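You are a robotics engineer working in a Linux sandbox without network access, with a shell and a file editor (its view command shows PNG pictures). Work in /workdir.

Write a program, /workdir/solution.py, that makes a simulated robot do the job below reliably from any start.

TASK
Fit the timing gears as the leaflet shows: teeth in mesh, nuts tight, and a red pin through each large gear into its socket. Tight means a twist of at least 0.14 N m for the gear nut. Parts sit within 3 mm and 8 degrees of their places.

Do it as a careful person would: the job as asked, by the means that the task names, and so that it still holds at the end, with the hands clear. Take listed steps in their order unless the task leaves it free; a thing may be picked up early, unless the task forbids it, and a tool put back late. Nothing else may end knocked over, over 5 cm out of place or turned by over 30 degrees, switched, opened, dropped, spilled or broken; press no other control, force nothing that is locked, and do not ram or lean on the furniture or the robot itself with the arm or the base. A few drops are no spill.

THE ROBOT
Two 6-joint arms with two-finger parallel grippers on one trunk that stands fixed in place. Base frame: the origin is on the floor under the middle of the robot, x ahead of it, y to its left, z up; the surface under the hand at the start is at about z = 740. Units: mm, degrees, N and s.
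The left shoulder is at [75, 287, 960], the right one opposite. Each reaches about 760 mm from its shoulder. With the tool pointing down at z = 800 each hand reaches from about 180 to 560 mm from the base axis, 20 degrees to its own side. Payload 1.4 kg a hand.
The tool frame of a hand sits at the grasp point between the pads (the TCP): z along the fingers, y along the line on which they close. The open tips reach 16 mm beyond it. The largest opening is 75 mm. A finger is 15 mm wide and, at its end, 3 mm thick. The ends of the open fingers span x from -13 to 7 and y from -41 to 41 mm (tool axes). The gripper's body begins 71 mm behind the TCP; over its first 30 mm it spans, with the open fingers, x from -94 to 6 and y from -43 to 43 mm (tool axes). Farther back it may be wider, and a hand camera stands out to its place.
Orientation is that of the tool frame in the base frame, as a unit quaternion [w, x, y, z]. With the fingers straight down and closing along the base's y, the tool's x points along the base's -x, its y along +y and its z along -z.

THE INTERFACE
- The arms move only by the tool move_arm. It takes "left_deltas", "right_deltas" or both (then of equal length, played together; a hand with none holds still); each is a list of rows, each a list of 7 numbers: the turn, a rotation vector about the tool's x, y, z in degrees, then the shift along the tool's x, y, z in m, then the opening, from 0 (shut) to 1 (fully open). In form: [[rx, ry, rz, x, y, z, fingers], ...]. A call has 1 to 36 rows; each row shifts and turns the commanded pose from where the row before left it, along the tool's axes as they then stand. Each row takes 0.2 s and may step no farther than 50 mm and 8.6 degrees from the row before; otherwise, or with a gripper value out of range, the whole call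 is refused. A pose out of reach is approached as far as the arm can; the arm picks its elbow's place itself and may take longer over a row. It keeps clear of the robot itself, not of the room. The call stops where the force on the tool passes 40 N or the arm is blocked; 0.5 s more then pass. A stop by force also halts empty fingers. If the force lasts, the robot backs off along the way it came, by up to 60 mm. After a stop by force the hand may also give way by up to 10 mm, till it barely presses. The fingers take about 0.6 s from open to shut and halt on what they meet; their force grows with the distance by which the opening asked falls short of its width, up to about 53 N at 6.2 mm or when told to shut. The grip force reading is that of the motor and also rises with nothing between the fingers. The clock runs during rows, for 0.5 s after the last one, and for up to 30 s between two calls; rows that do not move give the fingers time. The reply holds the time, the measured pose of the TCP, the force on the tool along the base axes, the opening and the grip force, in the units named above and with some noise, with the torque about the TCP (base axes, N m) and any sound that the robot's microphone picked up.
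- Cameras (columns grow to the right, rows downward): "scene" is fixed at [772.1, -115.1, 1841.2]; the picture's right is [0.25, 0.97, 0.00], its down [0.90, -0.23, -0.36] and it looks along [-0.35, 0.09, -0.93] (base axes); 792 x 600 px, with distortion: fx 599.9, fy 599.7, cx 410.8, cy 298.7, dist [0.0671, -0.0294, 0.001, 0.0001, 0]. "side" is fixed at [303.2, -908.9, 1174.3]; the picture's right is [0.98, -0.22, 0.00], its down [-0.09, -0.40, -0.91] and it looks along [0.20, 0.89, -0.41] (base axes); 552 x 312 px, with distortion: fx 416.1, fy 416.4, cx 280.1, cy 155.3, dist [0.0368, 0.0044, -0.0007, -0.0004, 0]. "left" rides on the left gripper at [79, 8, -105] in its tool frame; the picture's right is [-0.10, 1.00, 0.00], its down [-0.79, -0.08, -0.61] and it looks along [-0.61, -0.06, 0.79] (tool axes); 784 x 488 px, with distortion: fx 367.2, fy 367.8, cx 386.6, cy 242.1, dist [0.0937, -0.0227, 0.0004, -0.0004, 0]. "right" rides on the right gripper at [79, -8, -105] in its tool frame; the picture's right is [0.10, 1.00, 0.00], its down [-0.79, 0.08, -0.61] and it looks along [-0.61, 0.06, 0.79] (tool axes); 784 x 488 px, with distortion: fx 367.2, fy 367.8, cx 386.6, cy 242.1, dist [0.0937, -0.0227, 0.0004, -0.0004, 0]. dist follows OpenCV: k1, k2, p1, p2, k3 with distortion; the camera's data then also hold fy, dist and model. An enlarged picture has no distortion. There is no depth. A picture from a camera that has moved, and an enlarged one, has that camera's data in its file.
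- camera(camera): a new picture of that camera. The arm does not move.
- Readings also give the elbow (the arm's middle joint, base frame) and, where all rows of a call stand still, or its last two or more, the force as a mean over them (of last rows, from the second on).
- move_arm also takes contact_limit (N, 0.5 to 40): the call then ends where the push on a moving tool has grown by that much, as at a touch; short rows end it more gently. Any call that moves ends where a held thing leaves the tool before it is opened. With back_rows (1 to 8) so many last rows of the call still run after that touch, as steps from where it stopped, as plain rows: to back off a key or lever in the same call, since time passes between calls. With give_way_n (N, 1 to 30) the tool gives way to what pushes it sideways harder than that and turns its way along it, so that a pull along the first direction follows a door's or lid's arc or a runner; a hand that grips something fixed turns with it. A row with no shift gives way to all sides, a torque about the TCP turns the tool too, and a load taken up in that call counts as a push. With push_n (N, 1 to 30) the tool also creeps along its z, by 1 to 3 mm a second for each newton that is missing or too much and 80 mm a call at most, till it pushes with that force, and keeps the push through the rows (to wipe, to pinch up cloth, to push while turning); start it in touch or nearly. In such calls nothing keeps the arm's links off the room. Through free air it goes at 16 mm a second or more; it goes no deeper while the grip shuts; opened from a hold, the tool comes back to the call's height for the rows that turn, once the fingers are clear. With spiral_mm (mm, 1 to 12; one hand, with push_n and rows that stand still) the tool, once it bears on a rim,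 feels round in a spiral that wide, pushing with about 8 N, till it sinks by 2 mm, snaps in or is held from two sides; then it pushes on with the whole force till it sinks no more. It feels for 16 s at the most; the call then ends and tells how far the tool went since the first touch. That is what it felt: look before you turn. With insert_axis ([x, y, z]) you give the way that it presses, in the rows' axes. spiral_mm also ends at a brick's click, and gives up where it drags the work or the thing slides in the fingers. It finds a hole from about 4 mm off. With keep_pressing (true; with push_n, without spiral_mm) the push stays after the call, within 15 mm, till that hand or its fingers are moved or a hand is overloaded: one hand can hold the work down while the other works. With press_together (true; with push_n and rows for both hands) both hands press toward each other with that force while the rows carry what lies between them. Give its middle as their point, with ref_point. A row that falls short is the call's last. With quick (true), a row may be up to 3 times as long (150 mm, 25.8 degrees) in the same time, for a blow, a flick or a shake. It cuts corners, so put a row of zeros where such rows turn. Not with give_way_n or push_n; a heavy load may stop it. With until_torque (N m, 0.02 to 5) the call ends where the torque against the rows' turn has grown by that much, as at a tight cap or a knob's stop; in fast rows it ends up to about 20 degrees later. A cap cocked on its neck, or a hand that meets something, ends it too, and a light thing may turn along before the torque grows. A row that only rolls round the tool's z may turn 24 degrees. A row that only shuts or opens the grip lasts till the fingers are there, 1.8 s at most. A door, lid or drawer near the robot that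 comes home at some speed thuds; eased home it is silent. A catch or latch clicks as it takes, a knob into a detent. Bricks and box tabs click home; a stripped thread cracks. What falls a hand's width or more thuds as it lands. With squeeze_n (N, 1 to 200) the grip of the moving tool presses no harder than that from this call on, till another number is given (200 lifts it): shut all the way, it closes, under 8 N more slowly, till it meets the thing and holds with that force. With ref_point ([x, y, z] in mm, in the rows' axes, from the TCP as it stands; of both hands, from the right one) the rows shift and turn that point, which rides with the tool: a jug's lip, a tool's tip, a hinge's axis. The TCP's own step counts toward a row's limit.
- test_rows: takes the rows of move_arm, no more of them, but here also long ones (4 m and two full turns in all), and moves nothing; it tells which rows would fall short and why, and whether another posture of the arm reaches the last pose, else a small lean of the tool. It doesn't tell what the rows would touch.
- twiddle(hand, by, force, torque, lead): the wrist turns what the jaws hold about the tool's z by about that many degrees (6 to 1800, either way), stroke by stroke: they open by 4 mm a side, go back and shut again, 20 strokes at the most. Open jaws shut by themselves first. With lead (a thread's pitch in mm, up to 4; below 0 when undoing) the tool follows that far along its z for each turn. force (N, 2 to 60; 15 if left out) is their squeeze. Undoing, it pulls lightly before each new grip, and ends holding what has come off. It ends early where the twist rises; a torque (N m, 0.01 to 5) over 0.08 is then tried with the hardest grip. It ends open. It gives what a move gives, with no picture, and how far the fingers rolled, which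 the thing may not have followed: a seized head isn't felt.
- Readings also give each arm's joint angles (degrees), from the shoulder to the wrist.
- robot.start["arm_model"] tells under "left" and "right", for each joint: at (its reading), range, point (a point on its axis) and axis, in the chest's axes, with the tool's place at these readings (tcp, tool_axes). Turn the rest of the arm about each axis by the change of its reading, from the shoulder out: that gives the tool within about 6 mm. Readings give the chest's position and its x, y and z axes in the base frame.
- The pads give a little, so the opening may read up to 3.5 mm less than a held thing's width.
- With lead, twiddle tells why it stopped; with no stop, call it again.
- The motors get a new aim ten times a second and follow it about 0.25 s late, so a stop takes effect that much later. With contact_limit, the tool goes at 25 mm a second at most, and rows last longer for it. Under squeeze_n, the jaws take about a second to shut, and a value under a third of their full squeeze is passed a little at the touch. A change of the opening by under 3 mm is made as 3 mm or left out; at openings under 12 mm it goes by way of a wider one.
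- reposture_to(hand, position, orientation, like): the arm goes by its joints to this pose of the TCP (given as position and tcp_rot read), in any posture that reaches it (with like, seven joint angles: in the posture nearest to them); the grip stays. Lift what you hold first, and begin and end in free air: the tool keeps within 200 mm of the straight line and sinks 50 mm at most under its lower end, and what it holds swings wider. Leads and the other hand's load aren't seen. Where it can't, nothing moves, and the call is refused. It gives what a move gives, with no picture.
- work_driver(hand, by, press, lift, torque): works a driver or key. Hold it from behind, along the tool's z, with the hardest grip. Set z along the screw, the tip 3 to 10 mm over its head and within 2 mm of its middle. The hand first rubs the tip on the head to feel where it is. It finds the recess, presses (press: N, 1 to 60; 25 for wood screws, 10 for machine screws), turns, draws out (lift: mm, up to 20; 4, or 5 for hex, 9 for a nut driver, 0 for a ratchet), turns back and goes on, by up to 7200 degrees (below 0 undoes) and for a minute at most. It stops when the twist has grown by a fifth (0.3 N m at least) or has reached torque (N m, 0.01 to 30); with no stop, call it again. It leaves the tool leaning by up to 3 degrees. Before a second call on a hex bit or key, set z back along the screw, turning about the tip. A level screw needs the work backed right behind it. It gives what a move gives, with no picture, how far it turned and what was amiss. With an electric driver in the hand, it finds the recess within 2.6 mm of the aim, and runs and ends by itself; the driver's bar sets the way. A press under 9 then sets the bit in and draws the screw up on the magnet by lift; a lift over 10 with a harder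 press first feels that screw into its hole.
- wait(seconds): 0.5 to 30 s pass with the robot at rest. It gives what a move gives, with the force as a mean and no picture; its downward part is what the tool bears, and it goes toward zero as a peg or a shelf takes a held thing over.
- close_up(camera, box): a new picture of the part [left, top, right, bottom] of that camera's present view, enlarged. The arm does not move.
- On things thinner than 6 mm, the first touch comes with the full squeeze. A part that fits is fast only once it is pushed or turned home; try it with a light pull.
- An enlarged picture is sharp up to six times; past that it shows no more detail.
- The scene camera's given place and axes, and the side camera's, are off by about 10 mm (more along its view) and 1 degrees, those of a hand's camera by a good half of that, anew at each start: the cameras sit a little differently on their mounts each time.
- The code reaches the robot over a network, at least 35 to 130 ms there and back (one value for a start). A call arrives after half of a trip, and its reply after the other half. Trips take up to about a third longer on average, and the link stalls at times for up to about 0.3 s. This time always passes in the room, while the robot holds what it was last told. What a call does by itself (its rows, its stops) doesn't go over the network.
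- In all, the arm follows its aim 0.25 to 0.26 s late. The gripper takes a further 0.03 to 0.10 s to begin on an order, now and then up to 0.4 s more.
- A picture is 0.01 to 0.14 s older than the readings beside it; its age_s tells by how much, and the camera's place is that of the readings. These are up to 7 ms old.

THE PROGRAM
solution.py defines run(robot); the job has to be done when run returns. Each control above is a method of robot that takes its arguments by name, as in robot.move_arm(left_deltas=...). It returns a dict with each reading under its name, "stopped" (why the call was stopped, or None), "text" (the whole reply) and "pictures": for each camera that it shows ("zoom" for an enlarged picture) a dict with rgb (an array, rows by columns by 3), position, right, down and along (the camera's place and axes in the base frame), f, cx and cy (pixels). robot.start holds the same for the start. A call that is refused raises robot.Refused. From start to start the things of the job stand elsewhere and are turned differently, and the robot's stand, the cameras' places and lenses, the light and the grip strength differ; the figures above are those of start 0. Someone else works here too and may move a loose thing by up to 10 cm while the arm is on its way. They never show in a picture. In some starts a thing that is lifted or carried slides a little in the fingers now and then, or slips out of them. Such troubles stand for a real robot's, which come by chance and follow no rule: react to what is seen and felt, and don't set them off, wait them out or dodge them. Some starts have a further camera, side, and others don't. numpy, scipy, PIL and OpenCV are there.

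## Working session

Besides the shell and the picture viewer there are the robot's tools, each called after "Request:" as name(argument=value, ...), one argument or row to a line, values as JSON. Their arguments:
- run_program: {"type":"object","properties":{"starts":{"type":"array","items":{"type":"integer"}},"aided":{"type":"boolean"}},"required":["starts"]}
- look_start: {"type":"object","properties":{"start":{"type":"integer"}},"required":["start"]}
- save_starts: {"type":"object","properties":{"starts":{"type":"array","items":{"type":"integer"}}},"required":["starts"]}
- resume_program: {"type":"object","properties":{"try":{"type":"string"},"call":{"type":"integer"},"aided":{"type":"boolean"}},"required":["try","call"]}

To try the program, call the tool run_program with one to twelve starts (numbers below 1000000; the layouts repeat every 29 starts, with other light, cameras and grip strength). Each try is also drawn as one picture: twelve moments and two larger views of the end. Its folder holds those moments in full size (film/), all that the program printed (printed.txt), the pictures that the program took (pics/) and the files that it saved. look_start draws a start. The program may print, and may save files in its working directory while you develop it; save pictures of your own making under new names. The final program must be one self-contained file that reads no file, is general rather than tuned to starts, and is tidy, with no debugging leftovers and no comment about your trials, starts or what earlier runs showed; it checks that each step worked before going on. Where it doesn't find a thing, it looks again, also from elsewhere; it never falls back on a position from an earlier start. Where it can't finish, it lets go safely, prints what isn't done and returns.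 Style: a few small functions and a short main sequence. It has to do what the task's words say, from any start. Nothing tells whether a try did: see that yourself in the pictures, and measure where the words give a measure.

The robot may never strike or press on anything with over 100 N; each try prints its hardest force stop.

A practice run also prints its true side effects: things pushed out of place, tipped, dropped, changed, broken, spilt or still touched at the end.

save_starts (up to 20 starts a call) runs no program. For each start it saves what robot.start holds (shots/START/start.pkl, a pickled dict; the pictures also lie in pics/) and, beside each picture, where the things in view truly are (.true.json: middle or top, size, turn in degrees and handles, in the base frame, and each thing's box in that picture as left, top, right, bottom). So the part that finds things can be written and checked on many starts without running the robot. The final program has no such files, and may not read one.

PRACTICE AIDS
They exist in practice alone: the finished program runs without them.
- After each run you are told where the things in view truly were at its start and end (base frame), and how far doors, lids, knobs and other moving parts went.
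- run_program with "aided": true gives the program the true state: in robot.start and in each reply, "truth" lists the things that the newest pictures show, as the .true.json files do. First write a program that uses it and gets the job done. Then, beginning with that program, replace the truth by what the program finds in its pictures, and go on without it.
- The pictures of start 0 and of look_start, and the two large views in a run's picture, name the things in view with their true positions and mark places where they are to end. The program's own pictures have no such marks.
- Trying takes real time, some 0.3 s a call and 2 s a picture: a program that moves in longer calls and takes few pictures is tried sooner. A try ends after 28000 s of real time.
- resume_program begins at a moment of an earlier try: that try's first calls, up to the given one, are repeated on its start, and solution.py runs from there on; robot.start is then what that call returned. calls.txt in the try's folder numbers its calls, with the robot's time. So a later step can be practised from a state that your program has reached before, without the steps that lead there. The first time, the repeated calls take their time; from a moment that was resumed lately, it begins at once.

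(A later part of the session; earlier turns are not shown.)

```bash
cd /workdir && cat src/f_arm.py src/i_skills.py
```

```text
# ---------------------------------------------------------------- the arms

LINKS = [(0, 0, 0), (20, 0, 0), (0, 0, 264), (-60, 0, 245), (0, 0, 74.1), (0, 0, 0)]
TOOL = np.array([44, 0, 166.2])
LIMITS = np.array([[-148, -88, 0, -88, 2, -118], [173, 118, 175, 88, 178, 118]], float)
BEAM = 150, 425, 95  # the upper front corner of the beam that bears the arms
STRAIGHT = np.degrees(np.arctan2(60, 245))  # the angle of a straight elbow
FRICTION = np.array([0.17, 0.38, 0.19, 0.14, 0.18, 0.21])  # degrees by which a joint trails its aim
SOFTNESS = np.array([0.72, 0.72, 0.72, 4.5, 5.7, 5.7])  # degrees by which a joint yields to 1 N m

# What is learnt of an arm: where its base is; each joint's zero, sag, play and passing error; its camera's mount.
BASE, ZERO, SAG, PLAY, PASSING, MOUNT = slice(0, 3), *(slice(k, k + 6) for k in range(3, 33, 6))
PASSING_SIGMA = np.array([0.1, 0.06, 0.08, 0.12, 0.15, 0.15])
ARM_MEAN = np.r_[[0] * 9, 0, 0.05, 0.05, 0.1, 0.1, 0, 0.15, 0, 0, 0, 0.1, 0.1, [0] * 12]
ARM_SIGMA = np.r_[25, 25, 2, [2.2] * 6, 0.01, 0.08, 0.1, 0.3, 0.3, 0.3, 0.1, 0.03, 0.05, 0.05, 0.15, 0.15,
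                  PASSING_SIGMA, 4, 4, 6, 0.4, 0.4, 0.4]


def tool_turn(yaw, pitch):
    """The fingers point down, tipped toward yaw by pitch, and close along a level line."""
    return rot(Z, yaw) @ rot(Y, 180 - pitch)


def leverage(joints, point):
    """The torque on each joint from a weight of 1 N at the point."""
    arms, axes = point - joints[:, 0], joints[:, 1]
    return (arms[:, 0] * axes[:, 1] - arms[:, 1] * axes[:, 0]) / 1000


def eased(start, path):
    """Adds points to a path so that the heavy joints go slowly, and more so at its ends; else the arm keeps swaying."""
    points = np.array([start, *path])
    travel = np.r_[0, np.cumsum(abs(np.diff(points, axis=0))[:, :4].max(1) + 1e-6)]
    marks = [0]
    for goal in travel[1:]:
        while marks[-1] < goal:
            pace = min(7, 2 + marks[-1] / 2, 1 + (travel[-1] - marks[-1]) / 3)
            marks.append(goal - (goal - marks[-1]) * (1 - 1 / np.ceil((goal - marks[-1]) / pace)))
    return np.stack([np.interp(marks[1:], travel, joint) for joint in points.T], 1)


class Arm(Camera):
    """An arm and its camera. Poses are true ones in the world; q are the joint angles as the motors read them."""

    def __init__(self, robot, name):
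        super().__init__(robot, name)
        self.side = 1 if name == 'left' else -1
        self.root = np.array([60, 300 * self.side, 960 - TABLE])
        self.axes = np.array([-self.side * Z, Y, Y, Y, -self.side * X, -self.side * Z])
        self.x, self.P = ARM_MEAN.copy(), np.diag(ARM_SIGMA ** 2)
        self.lean, self.droop, self.load = np.zeros(6), np.zeros(3), 0.0
        self.swaying, self.adrift, self.stopped = False, False, ''
        self.order = self.read(robot.start)
        self.q, self.opening = self.solve(self.order), min(self.width, 75)
        self.mount = inv(self.order) @ self.whole.given
        self.terms = self.error_terms(self.q, self.lean)
        self.part, self.hold = None, np.eye(4)  # what the hand holds, and its pose in the tool's frame

    def chain(self, q):
        """The tool's pose, and each joint's place and axis."""
        R, p, joints = np.eye(3), self.root, []
        for link, axis, angle in zip(LINKS, self.axes, q - [0, 0, 0, 0, 90, 0]):
            p, R = p + R @ link, R @ rot(axis, angle)
            joints.append((p, R @ axis))
        return pose(R, p + R @ TOOL), np.array(joints)

    def solve(self, T):
        """The joint angles of the nominal arm for tool poses; out of reach, the elbow is all but straight."""
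        wrist = T[..., :3, 3] - T[..., :3, :3] @ TOOL - self.root
        swing = np.arctan2(wrist[..., 1], wrist[..., 0])
        cos, sin = np.cos(swing)[..., None], np.sin(swing)[..., None]
        out, across = cos * T[..., 0, :3] + sin * T[..., 1, :3], cos * T[..., 1, :3] - sin * T[..., 0, :3]
        pitch = np.arctan2(out[..., 2], T[..., 2, 2]) % (2 * np.pi)
        r, z = norm(wrist[..., :2], axis=-1) - 20 - 74.1 * np.sin(pitch), wrist[..., 2] - 74.1 * np.cos(pitch)
        upper, fore = 264, np.hypot(245, 60)
        bend = np.arccos(np.clip((r * r + z * z - upper ** 2 - fore ** 2) / (2 * upper * fore), -1, 0.993))
        shoulder = np.arctan2(r, z) - np.arctan2(fore * np.sin(bend), upper + fore * np.cos(bend))
        elbow = bend + np.radians(STRAIGHT)
        side, roll = np.arcsin(np.clip(-across[..., 2], -1, 1)), np.arctan2(across[..., 0], across[..., 1])
        angles = [-self.side * swing, shoulder, elbow, pitch - shoulder - elbow, -self.side * side, -self.side * roll]
        return np.degrees(np.stack(angles, -1)) + [0, 0, 0, 0, 90, 0]

    def error_terms(self, q, lean):
        """The matrix that gives the joints' errors from x."""
        T, joints = self.chain(q)
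        places = joints[:, 0]
        weights = [(1, 15, places[1:3].mean(0)), (2, 10, places[2:4].mean(0)), (3, 9, places[4]),
                   (5, 7, places[5] + 80 * T[:3, 2]), (5, self.load, T[:3, 3])]
        torques = sum(weight * leverage(joints, at) * (np.arange(6) <= last) for last, weight, at in weights)
        terms = np.zeros((6, len(self.x)))
        terms[:, ZERO] = terms[:, PASSING] = np.eye(6)
        terms[:, SAG], terms[:, PLAY] = np.diag(torques), -np.diag(lean)
        return terms

    def tool(self, x=None):
        x = self.x if x is None else x
        return shift(x[BASE]) @ self.chain(self.q + self.terms @ x)[0]

    def eye(self, x=None):
        """The camera's pose in the tool's frame."""
        return self.mount @ nudge((self.x if x is None else x)[MOUNT])

    def pose(self, x=None):
        return self.tool(x) @ self.eye(x)

    def held(self):
        return self.tool() @ self.hold

    def lowest(self, T):
        """The height of what hangs lowest with the tool at T."""
        tips = [(0, y, 16) for y in (-self.opening / 2, self.opening / 2)]
        load = [apply(self.hold, hull) for hull in self.part.hulls()] if self.part else []
        return apply(T, np.vstack([tips, *load]))[:, 2].min()

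    def rough_readings(self, T):
        return self.solve(shift(-self.x[BASE]) @ T) - self.x[ZERO]

    def readings_for(self, T):
        """The readings at which the tool, coming from where it is, is truly at T."""
        true = self.solve(shift(-self.x[BASE]) @ T)
        lean = np.clip(self.lean + (true - self.q - self.terms @ self.x) / 0.15, -1, 1)
        return true - self.error_terms(true, lean) @ self.x

    def read(self, reply):
        w, *xyz = reply[self.name + '_tcp_rot']
        self.width = reply[self.name + '_width']
        return pose(Rotation.from_quat([*xyz, w]).as_matrix(), np.array(reply[self.name + '_position']) - TABLE * Z)

    def moved(self, path):
        """Notes that the joints have gone along this path."""
        travel = 0
        for q in path:
            self.lean = np.clip(self.lean + (q - self.q) / 0.15, -1, 1)
            travel, self.q = travel + abs(q - self.q), q
        self.swaying |= travel[:4].max() > 3
        fade = np.ones(len(self.x))
        fade[PASSING] = np.exp(-travel / 10 - 0.3 * np.minimum(travel, 0.5))
        self.x, self.P = fade * self.x, np.outer(fade, fade) * self.P
        self.P[PASSING, PASSING] += np.diag(PASSING_SIGMA ** 2 * (1 - fade[PASSING] ** 2))
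        self.terms = self.error_terms(self.q, self.lean)

    def come_to_rest(self):
        """Waits till the arm has stopped swaying, which would put a picture off."""
        for _ in range(5):
            before, reading = self.chain(self.q)[0], self.read(self.robot.wait(seconds=0.5))
            self.moved([self.solve(reading)])
            if norm((reading - before)[:3, 3]) < 0.35:
                break
        self.swaying = False

    def look(self, point, radius, at_load=False):
        """The fingers are left out of the picture, and so is what they hold unless that is what it is taken of."""
        if self.swaying:
            self.come_to_rest()
        view = super().look(point, radius)
        self.moved([self.solve(view.given @ inv(self.mount))])
        for block in finger_blocks(self.width):
            view.cover(apply(inv(self.eye()), block))
        view.cover(apply(inv(self.eye()), list(itertools.product((6, -94), (-70, 70), (-55, -75)))))
        for hull in self.part.hulls() if self.part and not at_load else ():
            view.cover(apply(inv(self.eye()) @ self.hold, hull))
        return view

    def locate(self, view, shape, guesses, sigma, rings=(), held=False):
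        """Where a fit is poor, tries whether the arm is farther off than it was thought to be."""
        beam = BEAM[0] + self.x[BASE][0] - 1e5, 0, -1, 1e5, 0, BEAM[2]  # so wide a ring has a straight front
        x, P, arguments = self.x, self.P, (view, shape, guesses, sigma, [*rings, beam])
        score, T = super().locate(*arguments, held=held)
        if score < 0.65 and not held:
            kept, self.x, self.P = (self.x, self.P), x, P + np.diag(0.2 * ARM_SIGMA) ** 2
            wider = super().locate(*arguments)
            if wider[0] > max(score + 0.1, 0.55):
                return wider
            self.x, self.P = kept
        return score, T

    def aim(self, q):
        """Where to aim the soft joints so that they come to q, bearing the load; a load below 0 presses down."""
        T, joints = self.chain(q)
        return q - np.clip(SOFTNESS * self.load * leverage(joints, apply(T, 12 * Z)), -9, 9)

    def order_to(self, q):
        """The rows that bring the commanded pose to these joint angles."""
        goal = self.chain(self.solve(shift(self.droop) @ self.chain(q)[0]))[0]
        step, self.order = twist(inv(self.order) @ goal), goal
        count = int(max(norm(step[:3]) / 48, norm(step[3:]) / 8.4)) + 1
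        ways = [rot(step[3:], -k / count) @ step[:3] / count / 1000 for k in range(count)]
        return [[float(v) for v in (*step[3:] / count, *way, self.opening / 75)] for way in ways]

    def rows(self, path):
        """Rows along a path of readings, with each joint aimed ahead by as much as friction holds it back."""
        rows, push, before = [], np.zeros(6), self.q
        for q in eased(self.q, path):
            push, before = np.clip(push + (q - before) / 0.08, -1, 1), q
            rows += self.order_to(self.aim(q) + FRICTION * push)
        return rows

    def rest(self, count):
        return [[0, 0, 0, 0, 0, 0, float(self.opening / 75)]] * count

    def send(self, rows, path=(), **options):
        """Runs the rows; tells whether they ran to their end."""
        for first in range(0, len(rows), 36):
            reply = self.robot.move_arm(**{self.name + '_deltas': rows[first:first + 36]}, **options)
            reading = self.read(reply)
            self.stopped = str(reply['stopped'] or '')
            cut_short = bool(self.stopped) or 'out of reach' in reply['text']
            if cut_short:
                break
        self.moved([*([] if cut_short else path[:-1]), self.solve(reading)])
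        if cut_short:  # the command is now where the arm stopped, and a load has drawn it down from there
            self.order = self.chain(self.aim(self.q))[0] if self.load > 0 and self.width > 5 else reading
            self.droop, self.adrift = np.zeros(3), True
        return not cut_short

    def anchor(self):
        """After a stop the commanded pose is known only roughly; this sets it to where the arm is."""
        reply = self.robot.wait(seconds=0.5)
        position, orientation, like = (reply[f'{self.name}_{key}'] for key in ('position', 'tcp_rot', 'joint angles'))
        with suppress(self.robot.Refused):
            self.robot.reposture_to(hand=self.name, position=position, orientation=orientation, like=like)
            self.order, self.droop = self.read(reply), np.zeros(3)
        self.adrift = False

    def follow(self, path, free=True, rest=0, **options):
        """Goes along a path of readings. In free air, what the joints fall short by is made up for from then on."""
        done = self.send(self.rows(path) + self.rest(rest), path, **options)
        if done and free:
            self.droop += 0.3 * (self.chain(path[-1])[0] - self.chain(self.q)[0])[:3, 3]
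        return done

    def sweep(self, start, goal, stride=32.0, turn=6.5):
        """A straight path in joint space, cut into rows."""
        poses = [self.chain(q)[0] for q in np.linspace(start, goal, 7)]
        steps = [twist(inv(a) @ b) for a, b in zip(poses, poses[1:])]
        count = 6 * max(max(norm(step[:3]) / stride, norm(step[3:]) / turn) for step in steps)
        return list(np.linspace(start, goal, int(count) + 2)[1:])

    def line(self, start, goal, stride=15.0, turn=6.0):
        """A straight path of the tool, cut into rows."""
        spin, way = twist(inv(start) @ goal)[3:], goal[:3, 3] - start[:3, 3]
        count = int(max(norm(way) / stride, norm(spin) / turn)) + 1
        return [self.readings_for(pose(start[:3, :3] @ rot(spin, k / count), start[:3, 3] + way * k / count))
                for k in range(1, count + 1)]

    def go(self, T, stride=15.0, **options):
        return self.follow(self.line(self.tool(), T, stride), **options)

    def settle(self, T, within):
        """Goes to T and corrects till the fingertips are that near it; tells by how much they miss it."""
        for tries in range(5):
            miss = norm((apply(self.tool(), 12 * Z) - apply(T, 12 * Z)) * [1, 1, 0.5])
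            if miss < within or tries == 4:
                return miss
            self.go(T)

    def grip(self, opening, rest=3, **options):
        self.opening = opening
        self.send(self.rest(rest), **options)


# ---------------------------------------------------------------- moving and handling

def rise(arm):
    """Goes straight up to carrying height; tells whether it got there."""
    lack = CARRY - arm.lowest(arm.tool())
    return lack < 6 or arm.go(shift(lack * Z) @ arm.tool())


def swing(arm, goal):
    """Goes to these readings, above all that stands on the bench."""
    for _ in range(3):
        rise(arm)
        if arm.adrift and not arm.part:
            arm.anchor()
        if arm.follow(route(arm, goal)):
            return
        check_grip(arm)
    raise Trouble('the arm is held up')


def park(arm):
    if abs(arm.q - PARK).max() > 5:
        swing(arm, PARK)


def travel(bench, arm, T, opening=None):
    """Parks the other arm, and brings this one to T."""
    for other in bench.arms:
        if other is not arm:
            park(other)
    rise(arm)
    arm.opening = arm.opening if opening is None else opening
    swing(arm, arm.readings_for(T))


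def hover(bench, arm, T, opening=None):
    """Brings the arm to carrying height straight above T."""
    travel(bench, arm, shift((CARRY + 2 - arm.lowest(T)) * Z) @ T, opening)


def see_case(bench, arm, at=(0, 0), radius=110):
    """Corrects what is known of the arm's pose by a look at the case."""
    view = arm.look(apply(bench.case, [0.6 * at[0], 0.6 * at[1], 25]), radius)
    return arm.locate(view, CASE, [bench.case], FIXED, bench.rings()[len(CASE.rings):])[0] >= GOOD_FIT


def calibrate(bench, arm):
    """Learns where the arm's camera sits from the fingers, and the joints' errors from views of the case."""
    for opening in (75, 30):
        arm.grip(opening)
        view = arm.look(apply(arm.tool(), 5 * Z), 45)
        view.covered[:] = 0
        arm.locate(view, finger_outline(arm.width), [np.eye(4)], FIXED, held=True)
    good = 0
    for turn, pitch, height in (35, 15, 150), (-35, 15, 130), (0, 30, 110), (0, 5, 100), (15, 20, 170), (-15, 20, 170):
        T = vantage(bench, arm, bench.case[:3, 3] + 20 * Z, turn, pitch, height)
        if T is not None:
            travel(bench, arm, T, 75)
            good += see_case(bench, arm, radius=150)
        if good == 4:
            return
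    if good < 2:
        raise Trouble(f"the {arm.name} hand's camera doesn't find the case")


def check_grip(arm):
    if arm.part and not -3.5 < arm.width - arm.part.kind.width < 3.8:
        raise Trouble(f'the {arm.part.kind.name} is not in the grip')


def see_held(bench, arm):
    """Looks how the part lies in the hand."""
    check_grip(arm)
    kind = arm.part.kind
    view = arm.look(apply(arm.held(), kind.height / 2 * Z), max(kind.radius, kind.height / 2) + 14, at_load=True)
    score, hold = arm.locate(view, kind.shape, [arm.hold], (1.5, 0.4, 1.5, 1, 2, 1), bench.rings(), held=True)
    if score < 0.7:
        guesses = kind.turns([arm.hold]) if kind is NUT else [arm.hold]
        slid = arm.locate(view, kind.shape, guesses, (5, 1, 5, 2, 10, 2), bench.rings(), held=True)
        score, hold = slid if slid[0] > score + 0.1 else (score, hold)
    if score < GOOD_FIT:
        raise Trouble(f'the {kind.name} has shifted in the grip')
    arm.hold = hold


def grasp_part(bench, arm, part, grasp):
    """Comes down from above the part and shuts the fingers on it."""
    planned, middle = part.T @ grasp, part.middle()
    arm.go(shift((part.kind.height - part.kind.pinch + 8) * Z) @ planned)
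    inspect_loose(bench, arm, part, 2)
    if lies(part.T):  # how it is rolled doesn't matter
        grasp = inv(part.T) @ shift(part.middle() - middle) @ planned
    arm.go(part.T @ grasp, 8)
    if arm.settle(part.T @ grasp, 1.2) > 4:
        raise Trouble(f"the fingers don't get round the {part.kind.name}")
    arm.grip(0, 4)
    arm.part, arm.hold = part, inv(grasp)
    if part.kind is NUT and tilt_of(part.T) < 60:
        arm.hold = arm.hold @ upright((0, 0, 0), wrap(yaw_of(grasp), NUT.period))
    check_grip(arm)


def draw_near(bench, part, arm, hook, way):
    """Lays the shut fingers over the far edge of a part's top, and draws it this way along the table."""
    hover(bench, arm, shift(part.middle()) @ hook, 0)
    for across, height in (4, 25), (2, 8):
        inspect_loose(bench, arm, part, across)
        arm.settle(shift(part.middle() + height * Z) @ hook, 1.5)
    start = shift(part.middle() - 2 * Z) @ hook
    arm.load = -2 - 1.5 * part.kind.weight
    arm.follow(arm.line(arm.tool(), start, 3) + arm.line(start, shift(way) @ start, 3), free=False)
    arm.load = 0
    rise(arm)
    part.T = shift(way) @ part.T
    inspect_loose(bench, arm, part, 7)


def pick_up(bench, part, goals):
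    """Lifts a part, for one of the goals or for a stop on the way there: (arm, goal, direct)."""
    for across in (4, 2):
        if plan := plan_drawing(bench, part):
            draw_near(bench, part, *plan)
        arm, grasp, goal, direct = plan_move(bench, part, goals)
        hover(bench, arm, part.T @ grasp, part.kind.width + OPEN_TO_TAKE)
        if tilt_of(arm.tool()) < 138:  # from up here the camera would look past the part
            arm.go(shift(48 * Z) @ part.T @ grasp)
        part.doubted = True
        inspect_loose(bench, arm, part, across)
        part.doubted = False
    grasp_part(bench, arm, part, grasp)
    arm.load = part.kind.weight
    if not any(rise(arm) for _ in range(3)):
        check_grip(arm)
        press(arm, [part.T @ grasp])
        let_go(arm)
        raise Trouble(f'the {part.kind.name} is caught on something')
    check_grip(arm)
    with suppress(Trouble):
        see_held(bench, arm)
    return arm, goal, direct


def over(arm, goal, z):
    """The tool's pose with the held part at height z over its goal."""
    return shift((z - goal[2, 3]) * Z) @ goal @ inv(arm.hold)


def press(arm, poses, force=0.0):
    """Leads the tool through poses in which the held part may meet something, and bear on it with a force."""
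    path, start, arm.load = [], arm.tool(), arm.part.kind.weight - force
    for T in poses:
        path, start = path + arm.line(start, T, 3, 2), T
    arm.follow(path, free=False, rest=1)
    check_grip(arm)


def let_go(arm):
    """Takes the load off, opens the fingers a little and rises."""
    if arm.part:
        arm.part.T = arm.held()
    arm.load = 0
    arm.follow([arm.q], free=False)
    arm.grip(min(arm.width + 1 + OPEN_TO_LEAVE, 75))
    arm.part = None
    rise(arm)


def set_down(bench, arm, goal):
    """Puts the held part down on the table."""
    part = arm.part
    hover(bench, arm, goal @ inv(arm.hold))
    with suppress(Trouble):
        see_held(bench, arm)
    T = goal @ inv(arm.hold)
    while T[2] @ HAND_PROFILE[0] < 2:  # a part that has shifted is put down aslant, to keep the camera off the table
        T = about(goal[:3, 3], rot(T[:3, 1])) @ T
    arm.go(shift(8 * Z) @ T)
    press(arm, [shift(-1.5 * Z) @ T], part.kind.weight + 0.5)
    let_go(arm)
    part.T = shift((part.T[:3, 3] - goal[:3, 3]) * [1, 1, 0]) @ goal


def carry(bench, part, goals):
    """Ends with the part in a hand, which can put it down at one of the goals: (arm, goal)."""
    for _ in range(4):
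        arm, goal, direct = pick_up(bench, part, goals)
        if direct:
            return arm, goal
        set_down(bench, arm, goal)
    raise Trouble(f'the {part.kind.name} is out of reach')


def stand_up(bench, part):
    """Turns a part that has fallen over by a quarter turn toward upright."""
    stance = stance_of(part.kind, part.T, 85)
    stances = [stance @ upright((0, 0, 0), spin) for spin in (range(0, 360, 60) if tilt_of(part.T) > 150 else [0])]
    goals = np.vstack([resting_poses(bench, part, stance)[::len(stances) + 1] for stance in stances])
    arm, goal = carry(bench, part, goals)
    set_down(bench, arm, goal)
    inspect_loose(bench, arm, part, 5, part.kind.any_way(part.middle()))


def bring(bench, kind, goals):
    """Brings the nearest loose part of a kind, or the brighter large gear, above one of the goals: (arm, goal)."""
    parts = [part for part in bench.loose if part.kind is kind]
    if not parts or kind is LARGE and bench.missing(kind):
        raise Trouble(f'the {kind.name} is not to be found')
    part = min(parts, key=lambda part: -part.shade if kind is LARGE else norm(part.T[:2, 3] - goals[0][:2, 3]))
    for _ in range(3):
        if kind is not PIN and tilt_of(part.T) > 60:
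            stand_up(bench, part)
    arm, goal = carry(bench, part, goals)
    if effort(arm, goal, inv(arm.hold)[None])[0] > 25:
        cost, _, goal = best_goal(bench, arm, part, inv(arm.hold)[None], goals)
        if cost == np.inf:
            raise Trouble(f'the {kind.name} has shifted in the grip')
    hover(bench, arm, goal @ inv(arm.hold))
    see_held(bench, arm)
    see_case(bench, arm, apply(inv(bench.case), goal[:3, 3]))
    return arm, goal


def height_seen(bench, arm, goal):
    """The height of the held part, after a look at it and at the case."""
    see_held(bench, arm)
    see_case(bench, arm, apply(inv(bench.case), goal[:3, 3]))
    return arm.held()[2, 3]


def sink(bench, arm, goal, rim, radius):
    """Lowers the held part past a rim; if it comes to rest on it, rubs it round. Tells whether it has gone in."""
    steps = np.linspace(0, 1, 28)[1:]
    for spiral in [], polar(radius * np.sin(np.pi * steps), 1080 * steps):
        if len(spiral):
            press(arm, [shift(offset) @ over(arm, goal, rim - 1.5) for offset in spiral], 1.5)
        press(arm, [over(arm, goal, rim - 7)])
        if arm.held()[2, 3] < rim - 5 or height_seen(bench, arm, goal) < rim - 3:
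            return True
    return False


def enter(bench, arm, goal, rim, within):
    """Aims the held part that closely at its goal, and takes it down past a rim."""
    for radius in 2.5, 4, 6:
        arm.go(over(arm, goal, rim + 6), 8)
        height_seen(bench, arm, goal)
        if arm.settle(over(arm, goal, rim + 3), within) < 4 and sink(bench, arm, goal, rim, radius):
            return
    raise Trouble(f"the {arm.part.kind.name} doesn't go in")


def drive_home(bench, arm, goal):
    """Presses the held part home; where it sticks, rocks it and bears down harder.

    The tool is aimed only just ahead of the part, or the soft arm would push it over.
    """
    part, home = arm.part, goal[2, 3]
    for force, rock in (1, 0), (4, 6), (11, 3), (16, 3), (21, 3), (26, 5), (32, 7):
        before = np.inf
        while home + 0.5 < arm.held()[2, 3] < before - 2:
            before = arm.held()[2, 3]
            turned = [goal @ upright((0, 0, 0), turn) for turn in ((0, rock, -rock, 0) if rock else (0,))]
            press(arm, [over(arm, T, max(before - 6, home - 1)) for T in turned], part.kind.weight + force)
        if force > 5:
            press(arm, [over(arm, goal, max(arm.held()[2, 3], home))], part.kind.weight + 2)
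        with suppress(Trouble):
            if height_seen(bench, arm, goal) < home + (2.2 if part.kind is PIN and force > 5 else 1.2):
                return
    let_go(arm)
    raise Trouble(f"the {part.kind.name} doesn't go home")


def take_hold(bench, part, goal):
    """Grips a part on its stud with the arm that can best move it to the goal."""
    cost, grasp, _, arm = best_move(bench, part, goal[None])
    if cost == np.inf:
        raise Trouble(f'no hand can get at the {part.kind.name}')
    hover(bench, arm, part.T @ grasp, part.kind.width + OPEN_TO_TAKE)
    grasp_part(bench, arm, part, grasp)
    return arm


def see_fitted(bench, arm, part):
    """Looks at a part on the case, and returns its pose in the case's frame."""
    see_case(bench, arm, apply(inv(bench.case), part.T[:3, 3]))
    inspect(bench, arm, part, (1 if part.kind is WASHER else 0.4, 2.5, 1))
    return inv(bench.case) @ part.T


def sits(bench, arm, part, seat, leeway):
    """Whether the part is on its seat, as seen from here or else from other places."""
    for turn in None, 25, -25:
        T = turn and vantage(bench, arm, seat, turn, 5, 100)
        if T is not None:
            travel(bench, arm, T, 75)
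        part.T = upright(seat, yaw_of(part.T))
        with suppress(Trouble):
            see_fitted(bench, arm, part)
            if norm(part.T[:3, 3] - seat) < leeway and tilt_of(part.T) < 5:
                part.T = upright((*seat[:2], part.T[2, 3]), yaw_of(part.T))
                return True
    return False


def leave(bench, arm, name, seat, leeway=1.5):
    """Lets go of the part and makes sure that it sits on its seat."""
    part = arm.part
    let_go(arm)
    if not sits(bench, arm, part, seat, leeway):
        raise Trouble(f"the {part.kind.name} doesn't sit in its place")
    bench.loose.remove(part)
    bench.fitted[name] = part


def put_aside(bench, arm):
    """Puts the held part on a free place of the table; from a little above it where the fingers are in the way."""
    rise(arm)
    places = resting_poses(bench, arm.part, stance_of(arm.part.kind, arm.held()))
    for drop in 0, 4, 12:
        cost, _, goal = best_goal(bench, arm, arm.part, inv(arm.hold)[None], shift(drop * Z) @ places)
        if cost < np.inf:
            return set_down(bench, arm, goal)


def free_hands(bench):
    """Puts down what the hands hold, opens them and parks the arms."""
    for arm in bench.arms:
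        arm.load = 0
        if arm.part in bench.loose and arm.width > 5:
            with suppress(Trouble):
                put_aside(bench, arm)
        if arm.opening == 0:
            let_go(arm)
        park(arm)
```

```bash
cd /workdir && tools/build.sh z wrap.py && wc -l solution.py && cat src/j_steps.py
```

```text
1893 solution.py


# ---------------------------------------------------------------- the steps

def look_around(bench):
    """The hands' cameras look for what the scene camera doesn't show, or shows in the wrong place."""
    spots = [part.middle()[:2] for part in bench.loose if part.doubted]
    spots += [(x, y) for y in (-100, -300, -500, 100, 300, 500) for x in (500, 330, 670)]
    bench.loose = [part for part in bench.loose if not part.doubted]
    for x, y in spots:
        if bench.complete():
            break
        arm, point = bench.arms[int(y < 0)], np.array([x, y, 0])
        T = vantage(bench, arm, point, 0, 0, 200)
        if T is not None:
            travel(bench, arm, T, 75)
            find_things(bench, TopView(arm, [point], 150))
    known = bench.rings()
    bench.clutter = [ring for ring in bench.clutter if gap(np.array(ring), known) > 10]


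def get_ready(bench):
    free_hands(bench)
    survey(bench)
    if bench.case is None:
        raise Trouble('the timing case is not to be found')
    for arm in bench.arms:
        calibrate(bench, arm)
    look_around(bench)


def fit_on_stud(bench, kind, stud, yaws, name):
    """Pushes a gear or the bush down its stud, turned by one of the yaws."""
    goals = bench.seats(STUDS[stud], BOSS, yaws)
    stuck = [part for part in bench.loose if part.kind is kind is IDLER and norm((part.T - goals[0])[:3, 3]) < 20]
    if stuck:  # lifting it off again would pull the bush along
        goal = min(goals, key=lambda T: abs(wrap(yaw_of(T) - yaw_of(stuck[0].T))))
        arm = take_hold(bench, stuck[0], goal)
    else:
        arm, goal = bring(bench, kind, goals)
        enter(bench, arm, goal, STUD_TIP, 1.5)
        enter(bench, arm, goal, SHOULDER + 1.2 * (kind is IDLER), 1.0)
    drive_home(bench, arm, goal)
    leave(bench, arm, name, goal[:3, 3])


def fit_bush(bench):
    fit_on_stud(bench, BUSH, 'idler', range(0, 360, 10), 'bush')


def timing_error(bench, stud):
    """By how much a large gear is turned past where its hole lies over its socket."""
    return wrap(yaw_of(inv(bench.case) @ bench.fitted[stud].T) - bearing(np.subtract(SOCKETS[stud], STUDS[stud])))


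def meshing_yaws(bench, stud, mate):
    """The turns of a gear at which its teeth fit between those of a fitted one."""
    way, gear = bearing(np.subtract(STUDS[stud], STUDS[mate])), bench.fitted[mate]
    phase = (way - yaw_of(inv(bench.case) @ gear.T)) / gear.kind.period
    return way + 180 + np.arange(0, 359, GEARS[stud].period) + (phase - 0.5) * GEARS[stud].period


def fit_gear(bench, stud):
    """Fits a gear in mesh; the large ones have their holes over their sockets at the same time."""
    mate = {'cam': None, 'idler': 'cam'}.get(stud, 'idler')
    if stud not in bench.fitted:
        yaws = meshing_yaws(bench, stud, mate) if mate else None
        if stud in SOCKETS:
            aim = bearing(np.subtract(SOCKETS[stud], STUDS[stud]))
            yaws = [min(yaws, key=lambda yaw: abs(wrap(yaw - aim - timing_error(bench, 'cam')))) if mate else aim]
        fit_on_stud(bench, GEARS[stud], stud, yaws, stud)
    see_gears(bench)
    if stud == 'pump' and abs(timing_error(bench, 'pump') - timing_error(bench, 'cam')) > LARGE.period / 2:
        bench.loose.append(bench.fitted.pop('pump'))
        raise Trouble('the pump gear is out by a tooth')


def see_gears(bench):
    """Notes how the fitted gears are turned."""
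    arm = max(bench.arms, key=lambda arm: abs(arm.q - PARK).max())
    T = vantage(bench, arm, bench.case[:3, 3] + 25 * Z, 20 * wrap(bench.setbacks, 3), 5, 120)
    if T is not None:
        travel(bench, arm, T, 75)
    see_case(bench, arm, radius=150)
    for stud in ('cam', 'idler', 'pump'):
        if stud in bench.fitted:
            inspect(bench, arm, bench.fitted[stud], (0.3, 0.5, 0.3))


def fit_washer(bench, stud):
    """The fingertips reach below the washer, so it is let go just over the hub."""
    arm, goal = bring(bench, WASHER, bench.seats(STUDS[stud], SHOULDER + 5))
    enter(bench, arm, goal, STUD_TIP, 1.0)
    press(arm, [goal @ inv(arm.hold)])
    leave(bench, arm, f'{stud} washer', goal[:3, 3] - 5 * Z, 3.5)


def start_nut(bench, stud):
    arm, goal = bring(bench, NUT, bench.seats(STUDS[stud], THREAD_START))
    enter(bench, arm, goal, STUD_TIP, 0.8)
    press(arm, [goal @ upright(-Z) @ inv(arm.hold)], 3)
    leave(bench, arm, f'{stud} nut', goal[:3, 3], 2.5)


def arc(arm, nut, pitch, yaw, stride):
    """A path round the nut's axis to this yaw of the tool."""
    middle = bearing(nut.T[:3, 3] - arm.root)
    start = middle + wrap(yaw_of(arm.tool()) - middle)
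    yaws = np.linspace(start, yaw, int(abs(yaw - start) / stride) + 2)[1:]
    return [arm.readings_for(shift(nut.T[:3, 3]) @ grasp_pose(NUT.pinch, yaw, pitch)) for yaw in yaws]


def stroke(arm, nut, pitch, first, last, slow):
    """Grips the nut by its flats and turns it clockwise till it resists: (how far it turned, whether it did)."""
    if slow:
        first = (first + last) / 2 + NUT.period / 2
    start = first + 5 - (first + 5 - yaw_of(nut.T)) % NUT.period
    end, stride, torque = (max(start - 30, last - 5), 2.5, 0.3) if slow else (last - 5, 7.5, 0.25)
    arm.follow(arc(arm, nut, pitch, start, 7.5))
    arm.grip(0)
    gripped, arm.load = abs(arm.width - NUT.width + 0.5) < 2.5, -2
    if gripped:
        arm.follow(arc(arm, nut, pitch, end, stride), free=False, until_torque=torque)
    resisted = gripped and 'torque' in arm.stopped
    turned = (start - yaw_of(arm.tool()) + 30) % 360 - 30
    nut.T = shift(-turned / 360 * THREAD_PITCH * Z) @ nut.T @ upright((0, 0, 0), -turned)
    arm.load = 0
    arm.follow([arm.q], free=False)
    arm.grip(31)
    return turned, resisted


def tighten_nut(bench, stud):
    """Runs the nut down stroke by stroke; it is tight once it is seen on its seat and withstands a slow, hard pull."""
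    nut, seated = bench.fitted[f'{stud} nut'], False
    arm, pitch, first, last = plan_strokes(bench, nut)
    hover(bench, arm, shift(nut.T[:3, 3]) @ grasp_pose(NUT.pinch, first, pitch), 31)
    see_fitted(bench, arm, nut)
    arm.go(shift(nut.T[:3, 3]) @ grasp_pose(NUT.pinch, first, pitch), 8)
    for count in range(4 + 3000 // round(first - last)):
        turned, resisted = stroke(arm, nut, pitch, first, last, slow=seated)
        if count % 3 == 0 or resisted or turned < 40:
            nut.T = upright(bench.seats(STUDS[stud], see_fitted(bench, arm, nut)[2, 3])[0, :3, 3], yaw_of(nut.T))
        if seated and resisted:
            return rise(arm)
        seated = resisted and nut.T[2, 3] < NUT_SEAT + 1
    raise Trouble("the nut doesn't come tight")


def time_gears(bench, stud):
    """Turns the gears by a large one's hub till its hole lies over its socket."""
    gear = bench.fitted[stud]
    for _ in range(4):
        see_gears(bench)
        if abs(timing_error(bench, stud)) < 2:
            return
        goal = gear.T @ upright((0, 0, 0), -timing_error(bench, stud))
        arm = take_hold(bench, gear, goal)
        press(arm, [arm.held() @ inv(gear.T) @ goal @ inv(arm.hold)], LARGE.weight)
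        let_go(arm)
    raise Trouble(f"the {stud} gear's hole doesn't come over its socket")


def fit_pin(bench, stud):
    """The pin is aimed at the gear's hole, and from there at the socket."""
    if 'cam pin' not in bench.fitted:
        time_gears(bench, stud)
    arm, goal = bring(bench, PIN, bench.seats(SOCKETS[stud], FLOOR))
    inspect(bench, arm, bench.fitted[stud], (0.3, 0.5, 0.3))
    hole = apply(bench.fitted[stud].T, PIN_CIRCLE * X)
    enter(bench, arm, shift((hole - goal[:3, 3]) * [1, 1, 0]) @ goal, BOSS + FACE, 0.8)
    if not any(sink(bench, arm, goal, SOCKET_TOP, radius) for radius in (2.5, 4, 6)):
        raise Trouble("the pin doesn't go into its socket")
    drive_home(bench, arm, goal)
    leave(bench, arm, f'{stud} pin', goal[:3, 3], 2.2)


def attempt(bench, step, *arguments):
    """Does a step; where it goes wrong, clears the hands, looks at the bench again and tries anew."""
    for bench.setbacks in range(5):
        with suppress(Trouble):
            return step(bench, *arguments)
        free_hands(bench)
        for arm in bench.arms:
            arm.P += np.diag(0.15 * ARM_SIGMA) ** 2
        survey(bench)
        look_around(bench)
    return step(bench, *arguments)


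STEPS = [(get_ready,), (fit_bush,), *((fit_gear, stud) for stud in STUDS), *((fit_washer, stud) for stud in STUDS),
         *((step, stud) for stud in STUDS for step in (start_nut, tighten_nut)), *((fit_pin, stud) for stud in SOCKETS)]


def run(robot):
    bench, steps = Bench(robot), list(STEPS)
    try:
        while steps:
            attempt(bench, *steps[0])
            del steps[0]
    except (Trouble, robot.Refused) as trouble:
        undone = [' '.join([step.__name__.replace('_', ' '), *arguments]) for step, *arguments in steps]
        print(f'Stopped because {trouble}. Not done: {", ".join(undone)}.')
    with suppress(Trouble, robot.Refused):
        free_hands(bench)
```

Request:
run_program(
  starts=[55,59],
)

```text
start 55: the program ran to its end; ended at 1673 s after 1037 calls; force stops 0; side effects: none; picture: runs/046_start55/film.png
truly, at the start (base frame, mm): idler bush middle [327.0, 294.0, 752.0], turned 44.0 degrees; idler gear middle [479.0, 418.0, 752.0], turned -151.0 degrees; gear washer middle [365.0, -166.0, 754.0], turned -90.0 degrees; crank gear middle [468.0, 291.0, 752.0], turned -142.0 degrees; gear washer middle [365.0, -222.0, 754.0], turned -90.0 degrees; cam gear middle [206.0, 115.0, 752.0], turned 170.0 degrees; gear washer middle [365.0, -278.0, 754.0], turned -90.0 degrees; pump gear middle [221.0, -256.0, 752.0], turned -4.0 degrees; gear washer middle [364.0, -340.0, 754.0], turned -89.0 degrees; timing pin middle [418.0, -300.0, 766.0], turned 62.0 degrees; timing pin middle [430.0, -117.0, 766.0], turned 72.0 degrees; gear nut middle [246.0, -348.0, 746.0], turned -139.0 degrees; gear nut middle [607.0, -316.0, 746.0], turned -46.0 degrees; gear nut middle [277.0, -163.0, 746.0], turned -123.0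 degrees; gear nut middle [514.0, -244.0, 746.0], turned 149.0 degrees; timing case middle [375.0, 52.0, 771.0], turned -90.0 degrees
truly, at the end (base frame, mm): idler bush middle [379.0, 50.0, 770.0], turned 1.0 degrees; idler gear middle [379.0, 50.0, 770.0], turned 143.0 degrees; gear washer middle [406.0, 122.0, 784.0], turned -42.0 degrees; crank gear middle [323.0, 50.0, 770.0], turned -159.0 degrees; gear washer middle [379.0, 50.0, 784.0], turned -40.0 degrees; cam gear middle [406.0, 122.0, 770.0], turned 65.0 degrees; gear washer middle [405.0, -23.0, 784.0], turned -51.0 degrees; pump gear middle [405.0, -23.0, 770.0], turned -71.0 degrees; gear washer middle [324.0, 50.0, 784.0], turned -41.0 degrees; timing pin middle [414.0, -48.0, 774.0], turned 162.0 degrees; timing pin middle [417.0, 146.0, 774.0], turned 102.0 degrees; gear nut middle [324.0, 50.0, 793.0], turned 0.0 degrees; gear nut middle [405.0, -22.0, 793.0], turned 2.0 degrees; gear nut middle [406.0, 122.0, 793.0], turned -69.0 degrees; gear nut middle [379.0, 50.0, 793.0], turned -167.0 degrees
end 20 calls 1037 real 2339

start 59: the program ran to its end; ended at 2326 s after 1378 calls; force stops 0; side effects: none; picture: runs/046_start59/film.png
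truly, at the start (base frame, mm): idler bush middle [390.0, 215.0, 752.0], turned 129.0 degrees; idler gear middle [546.0, 249.0, 752.0], turned -124.0 degrees; gear washer middle [515.0, -216.0, 754.0], turned -90.0 degrees; crank gear middle [376.0, 67.0, 752.0], turned -105.0 degrees; gear washer middle [515.0, -272.0, 754.0], turned -90.0 degrees; cam gear middle [673.0, 274.0, 752.0], turned -165.0 degrees; gear washer middle [515.0, -328.0, 754.0], turned -90.0 degrees; pump gear middle [759.0, -464.0, 752.0], turned 6.0 degrees; gear washer middle [515.0, -382.0, 754.0], turned -92.0 degrees; timing pin middle [400.0, -354.0, 766.0], turned 104.0 degrees; timing pin middle [386.0, -314.0, 766.0], turned -95.0 degrees; gear nut middle [585.0, -216.0, 746.0], turned 136.0 degrees; gear nut middle [704.0, -321.0, 746.0], turned 122.0 degrees; gear nut middle [378.0, -180.0, 746.0], turned -144.0 degrees; gear nut middle [422.0, -453.0, 746.0], turned -163.0 degrees; timing case middle [525.0, 2.0, 771.0], turned -90.0 degrees
truly, at the end (base frame, mm): idler bush middle [529.0, 0.0, 770.0], turned 108.0 degrees; idler gear middle [529.0, 0.0, 770.0], turned -152.0 degrees; gear washer middle [555.0, 72.0, 784.0], turned -51.0 degrees; crank gear middle [473.0, 0.0, 770.0], turned -135.0 degrees; gear washer middle [529.0, 0.0, 784.0], turned -62.0 degrees; cam gear middle [555.0, 73.0, 770.0], turned 67.0 degrees; gear washer middle [555.0, -72.0, 784.0], turned -60.0 degrees; pump gear middle [555.0, -72.0, 770.0], turned -73.0 degrees; gear washer middle [473.0, -1.0, 784.0], turned -52.0 degrees; timing pin middle [563.0, -98.0, 774.0], turned -167.0 degrees; timing pin middle [566.0, 97.0, 774.0], turned -45.0 degrees; gear nut middle [555.0, 73.0, 793.0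], turned 167.0 degrees; gear nut middle [555.0, -72.0, 793.0], turned 170.0 degrees; gear nut middle [529.0, 0.0, 793.0], turned -134.0 degrees; gear nut middle [473.0, 0.0, 793.0], turned -118.0 degrees
T5[341] the crank gear is not where it should be
end 20 calls 1378 real 3586
```

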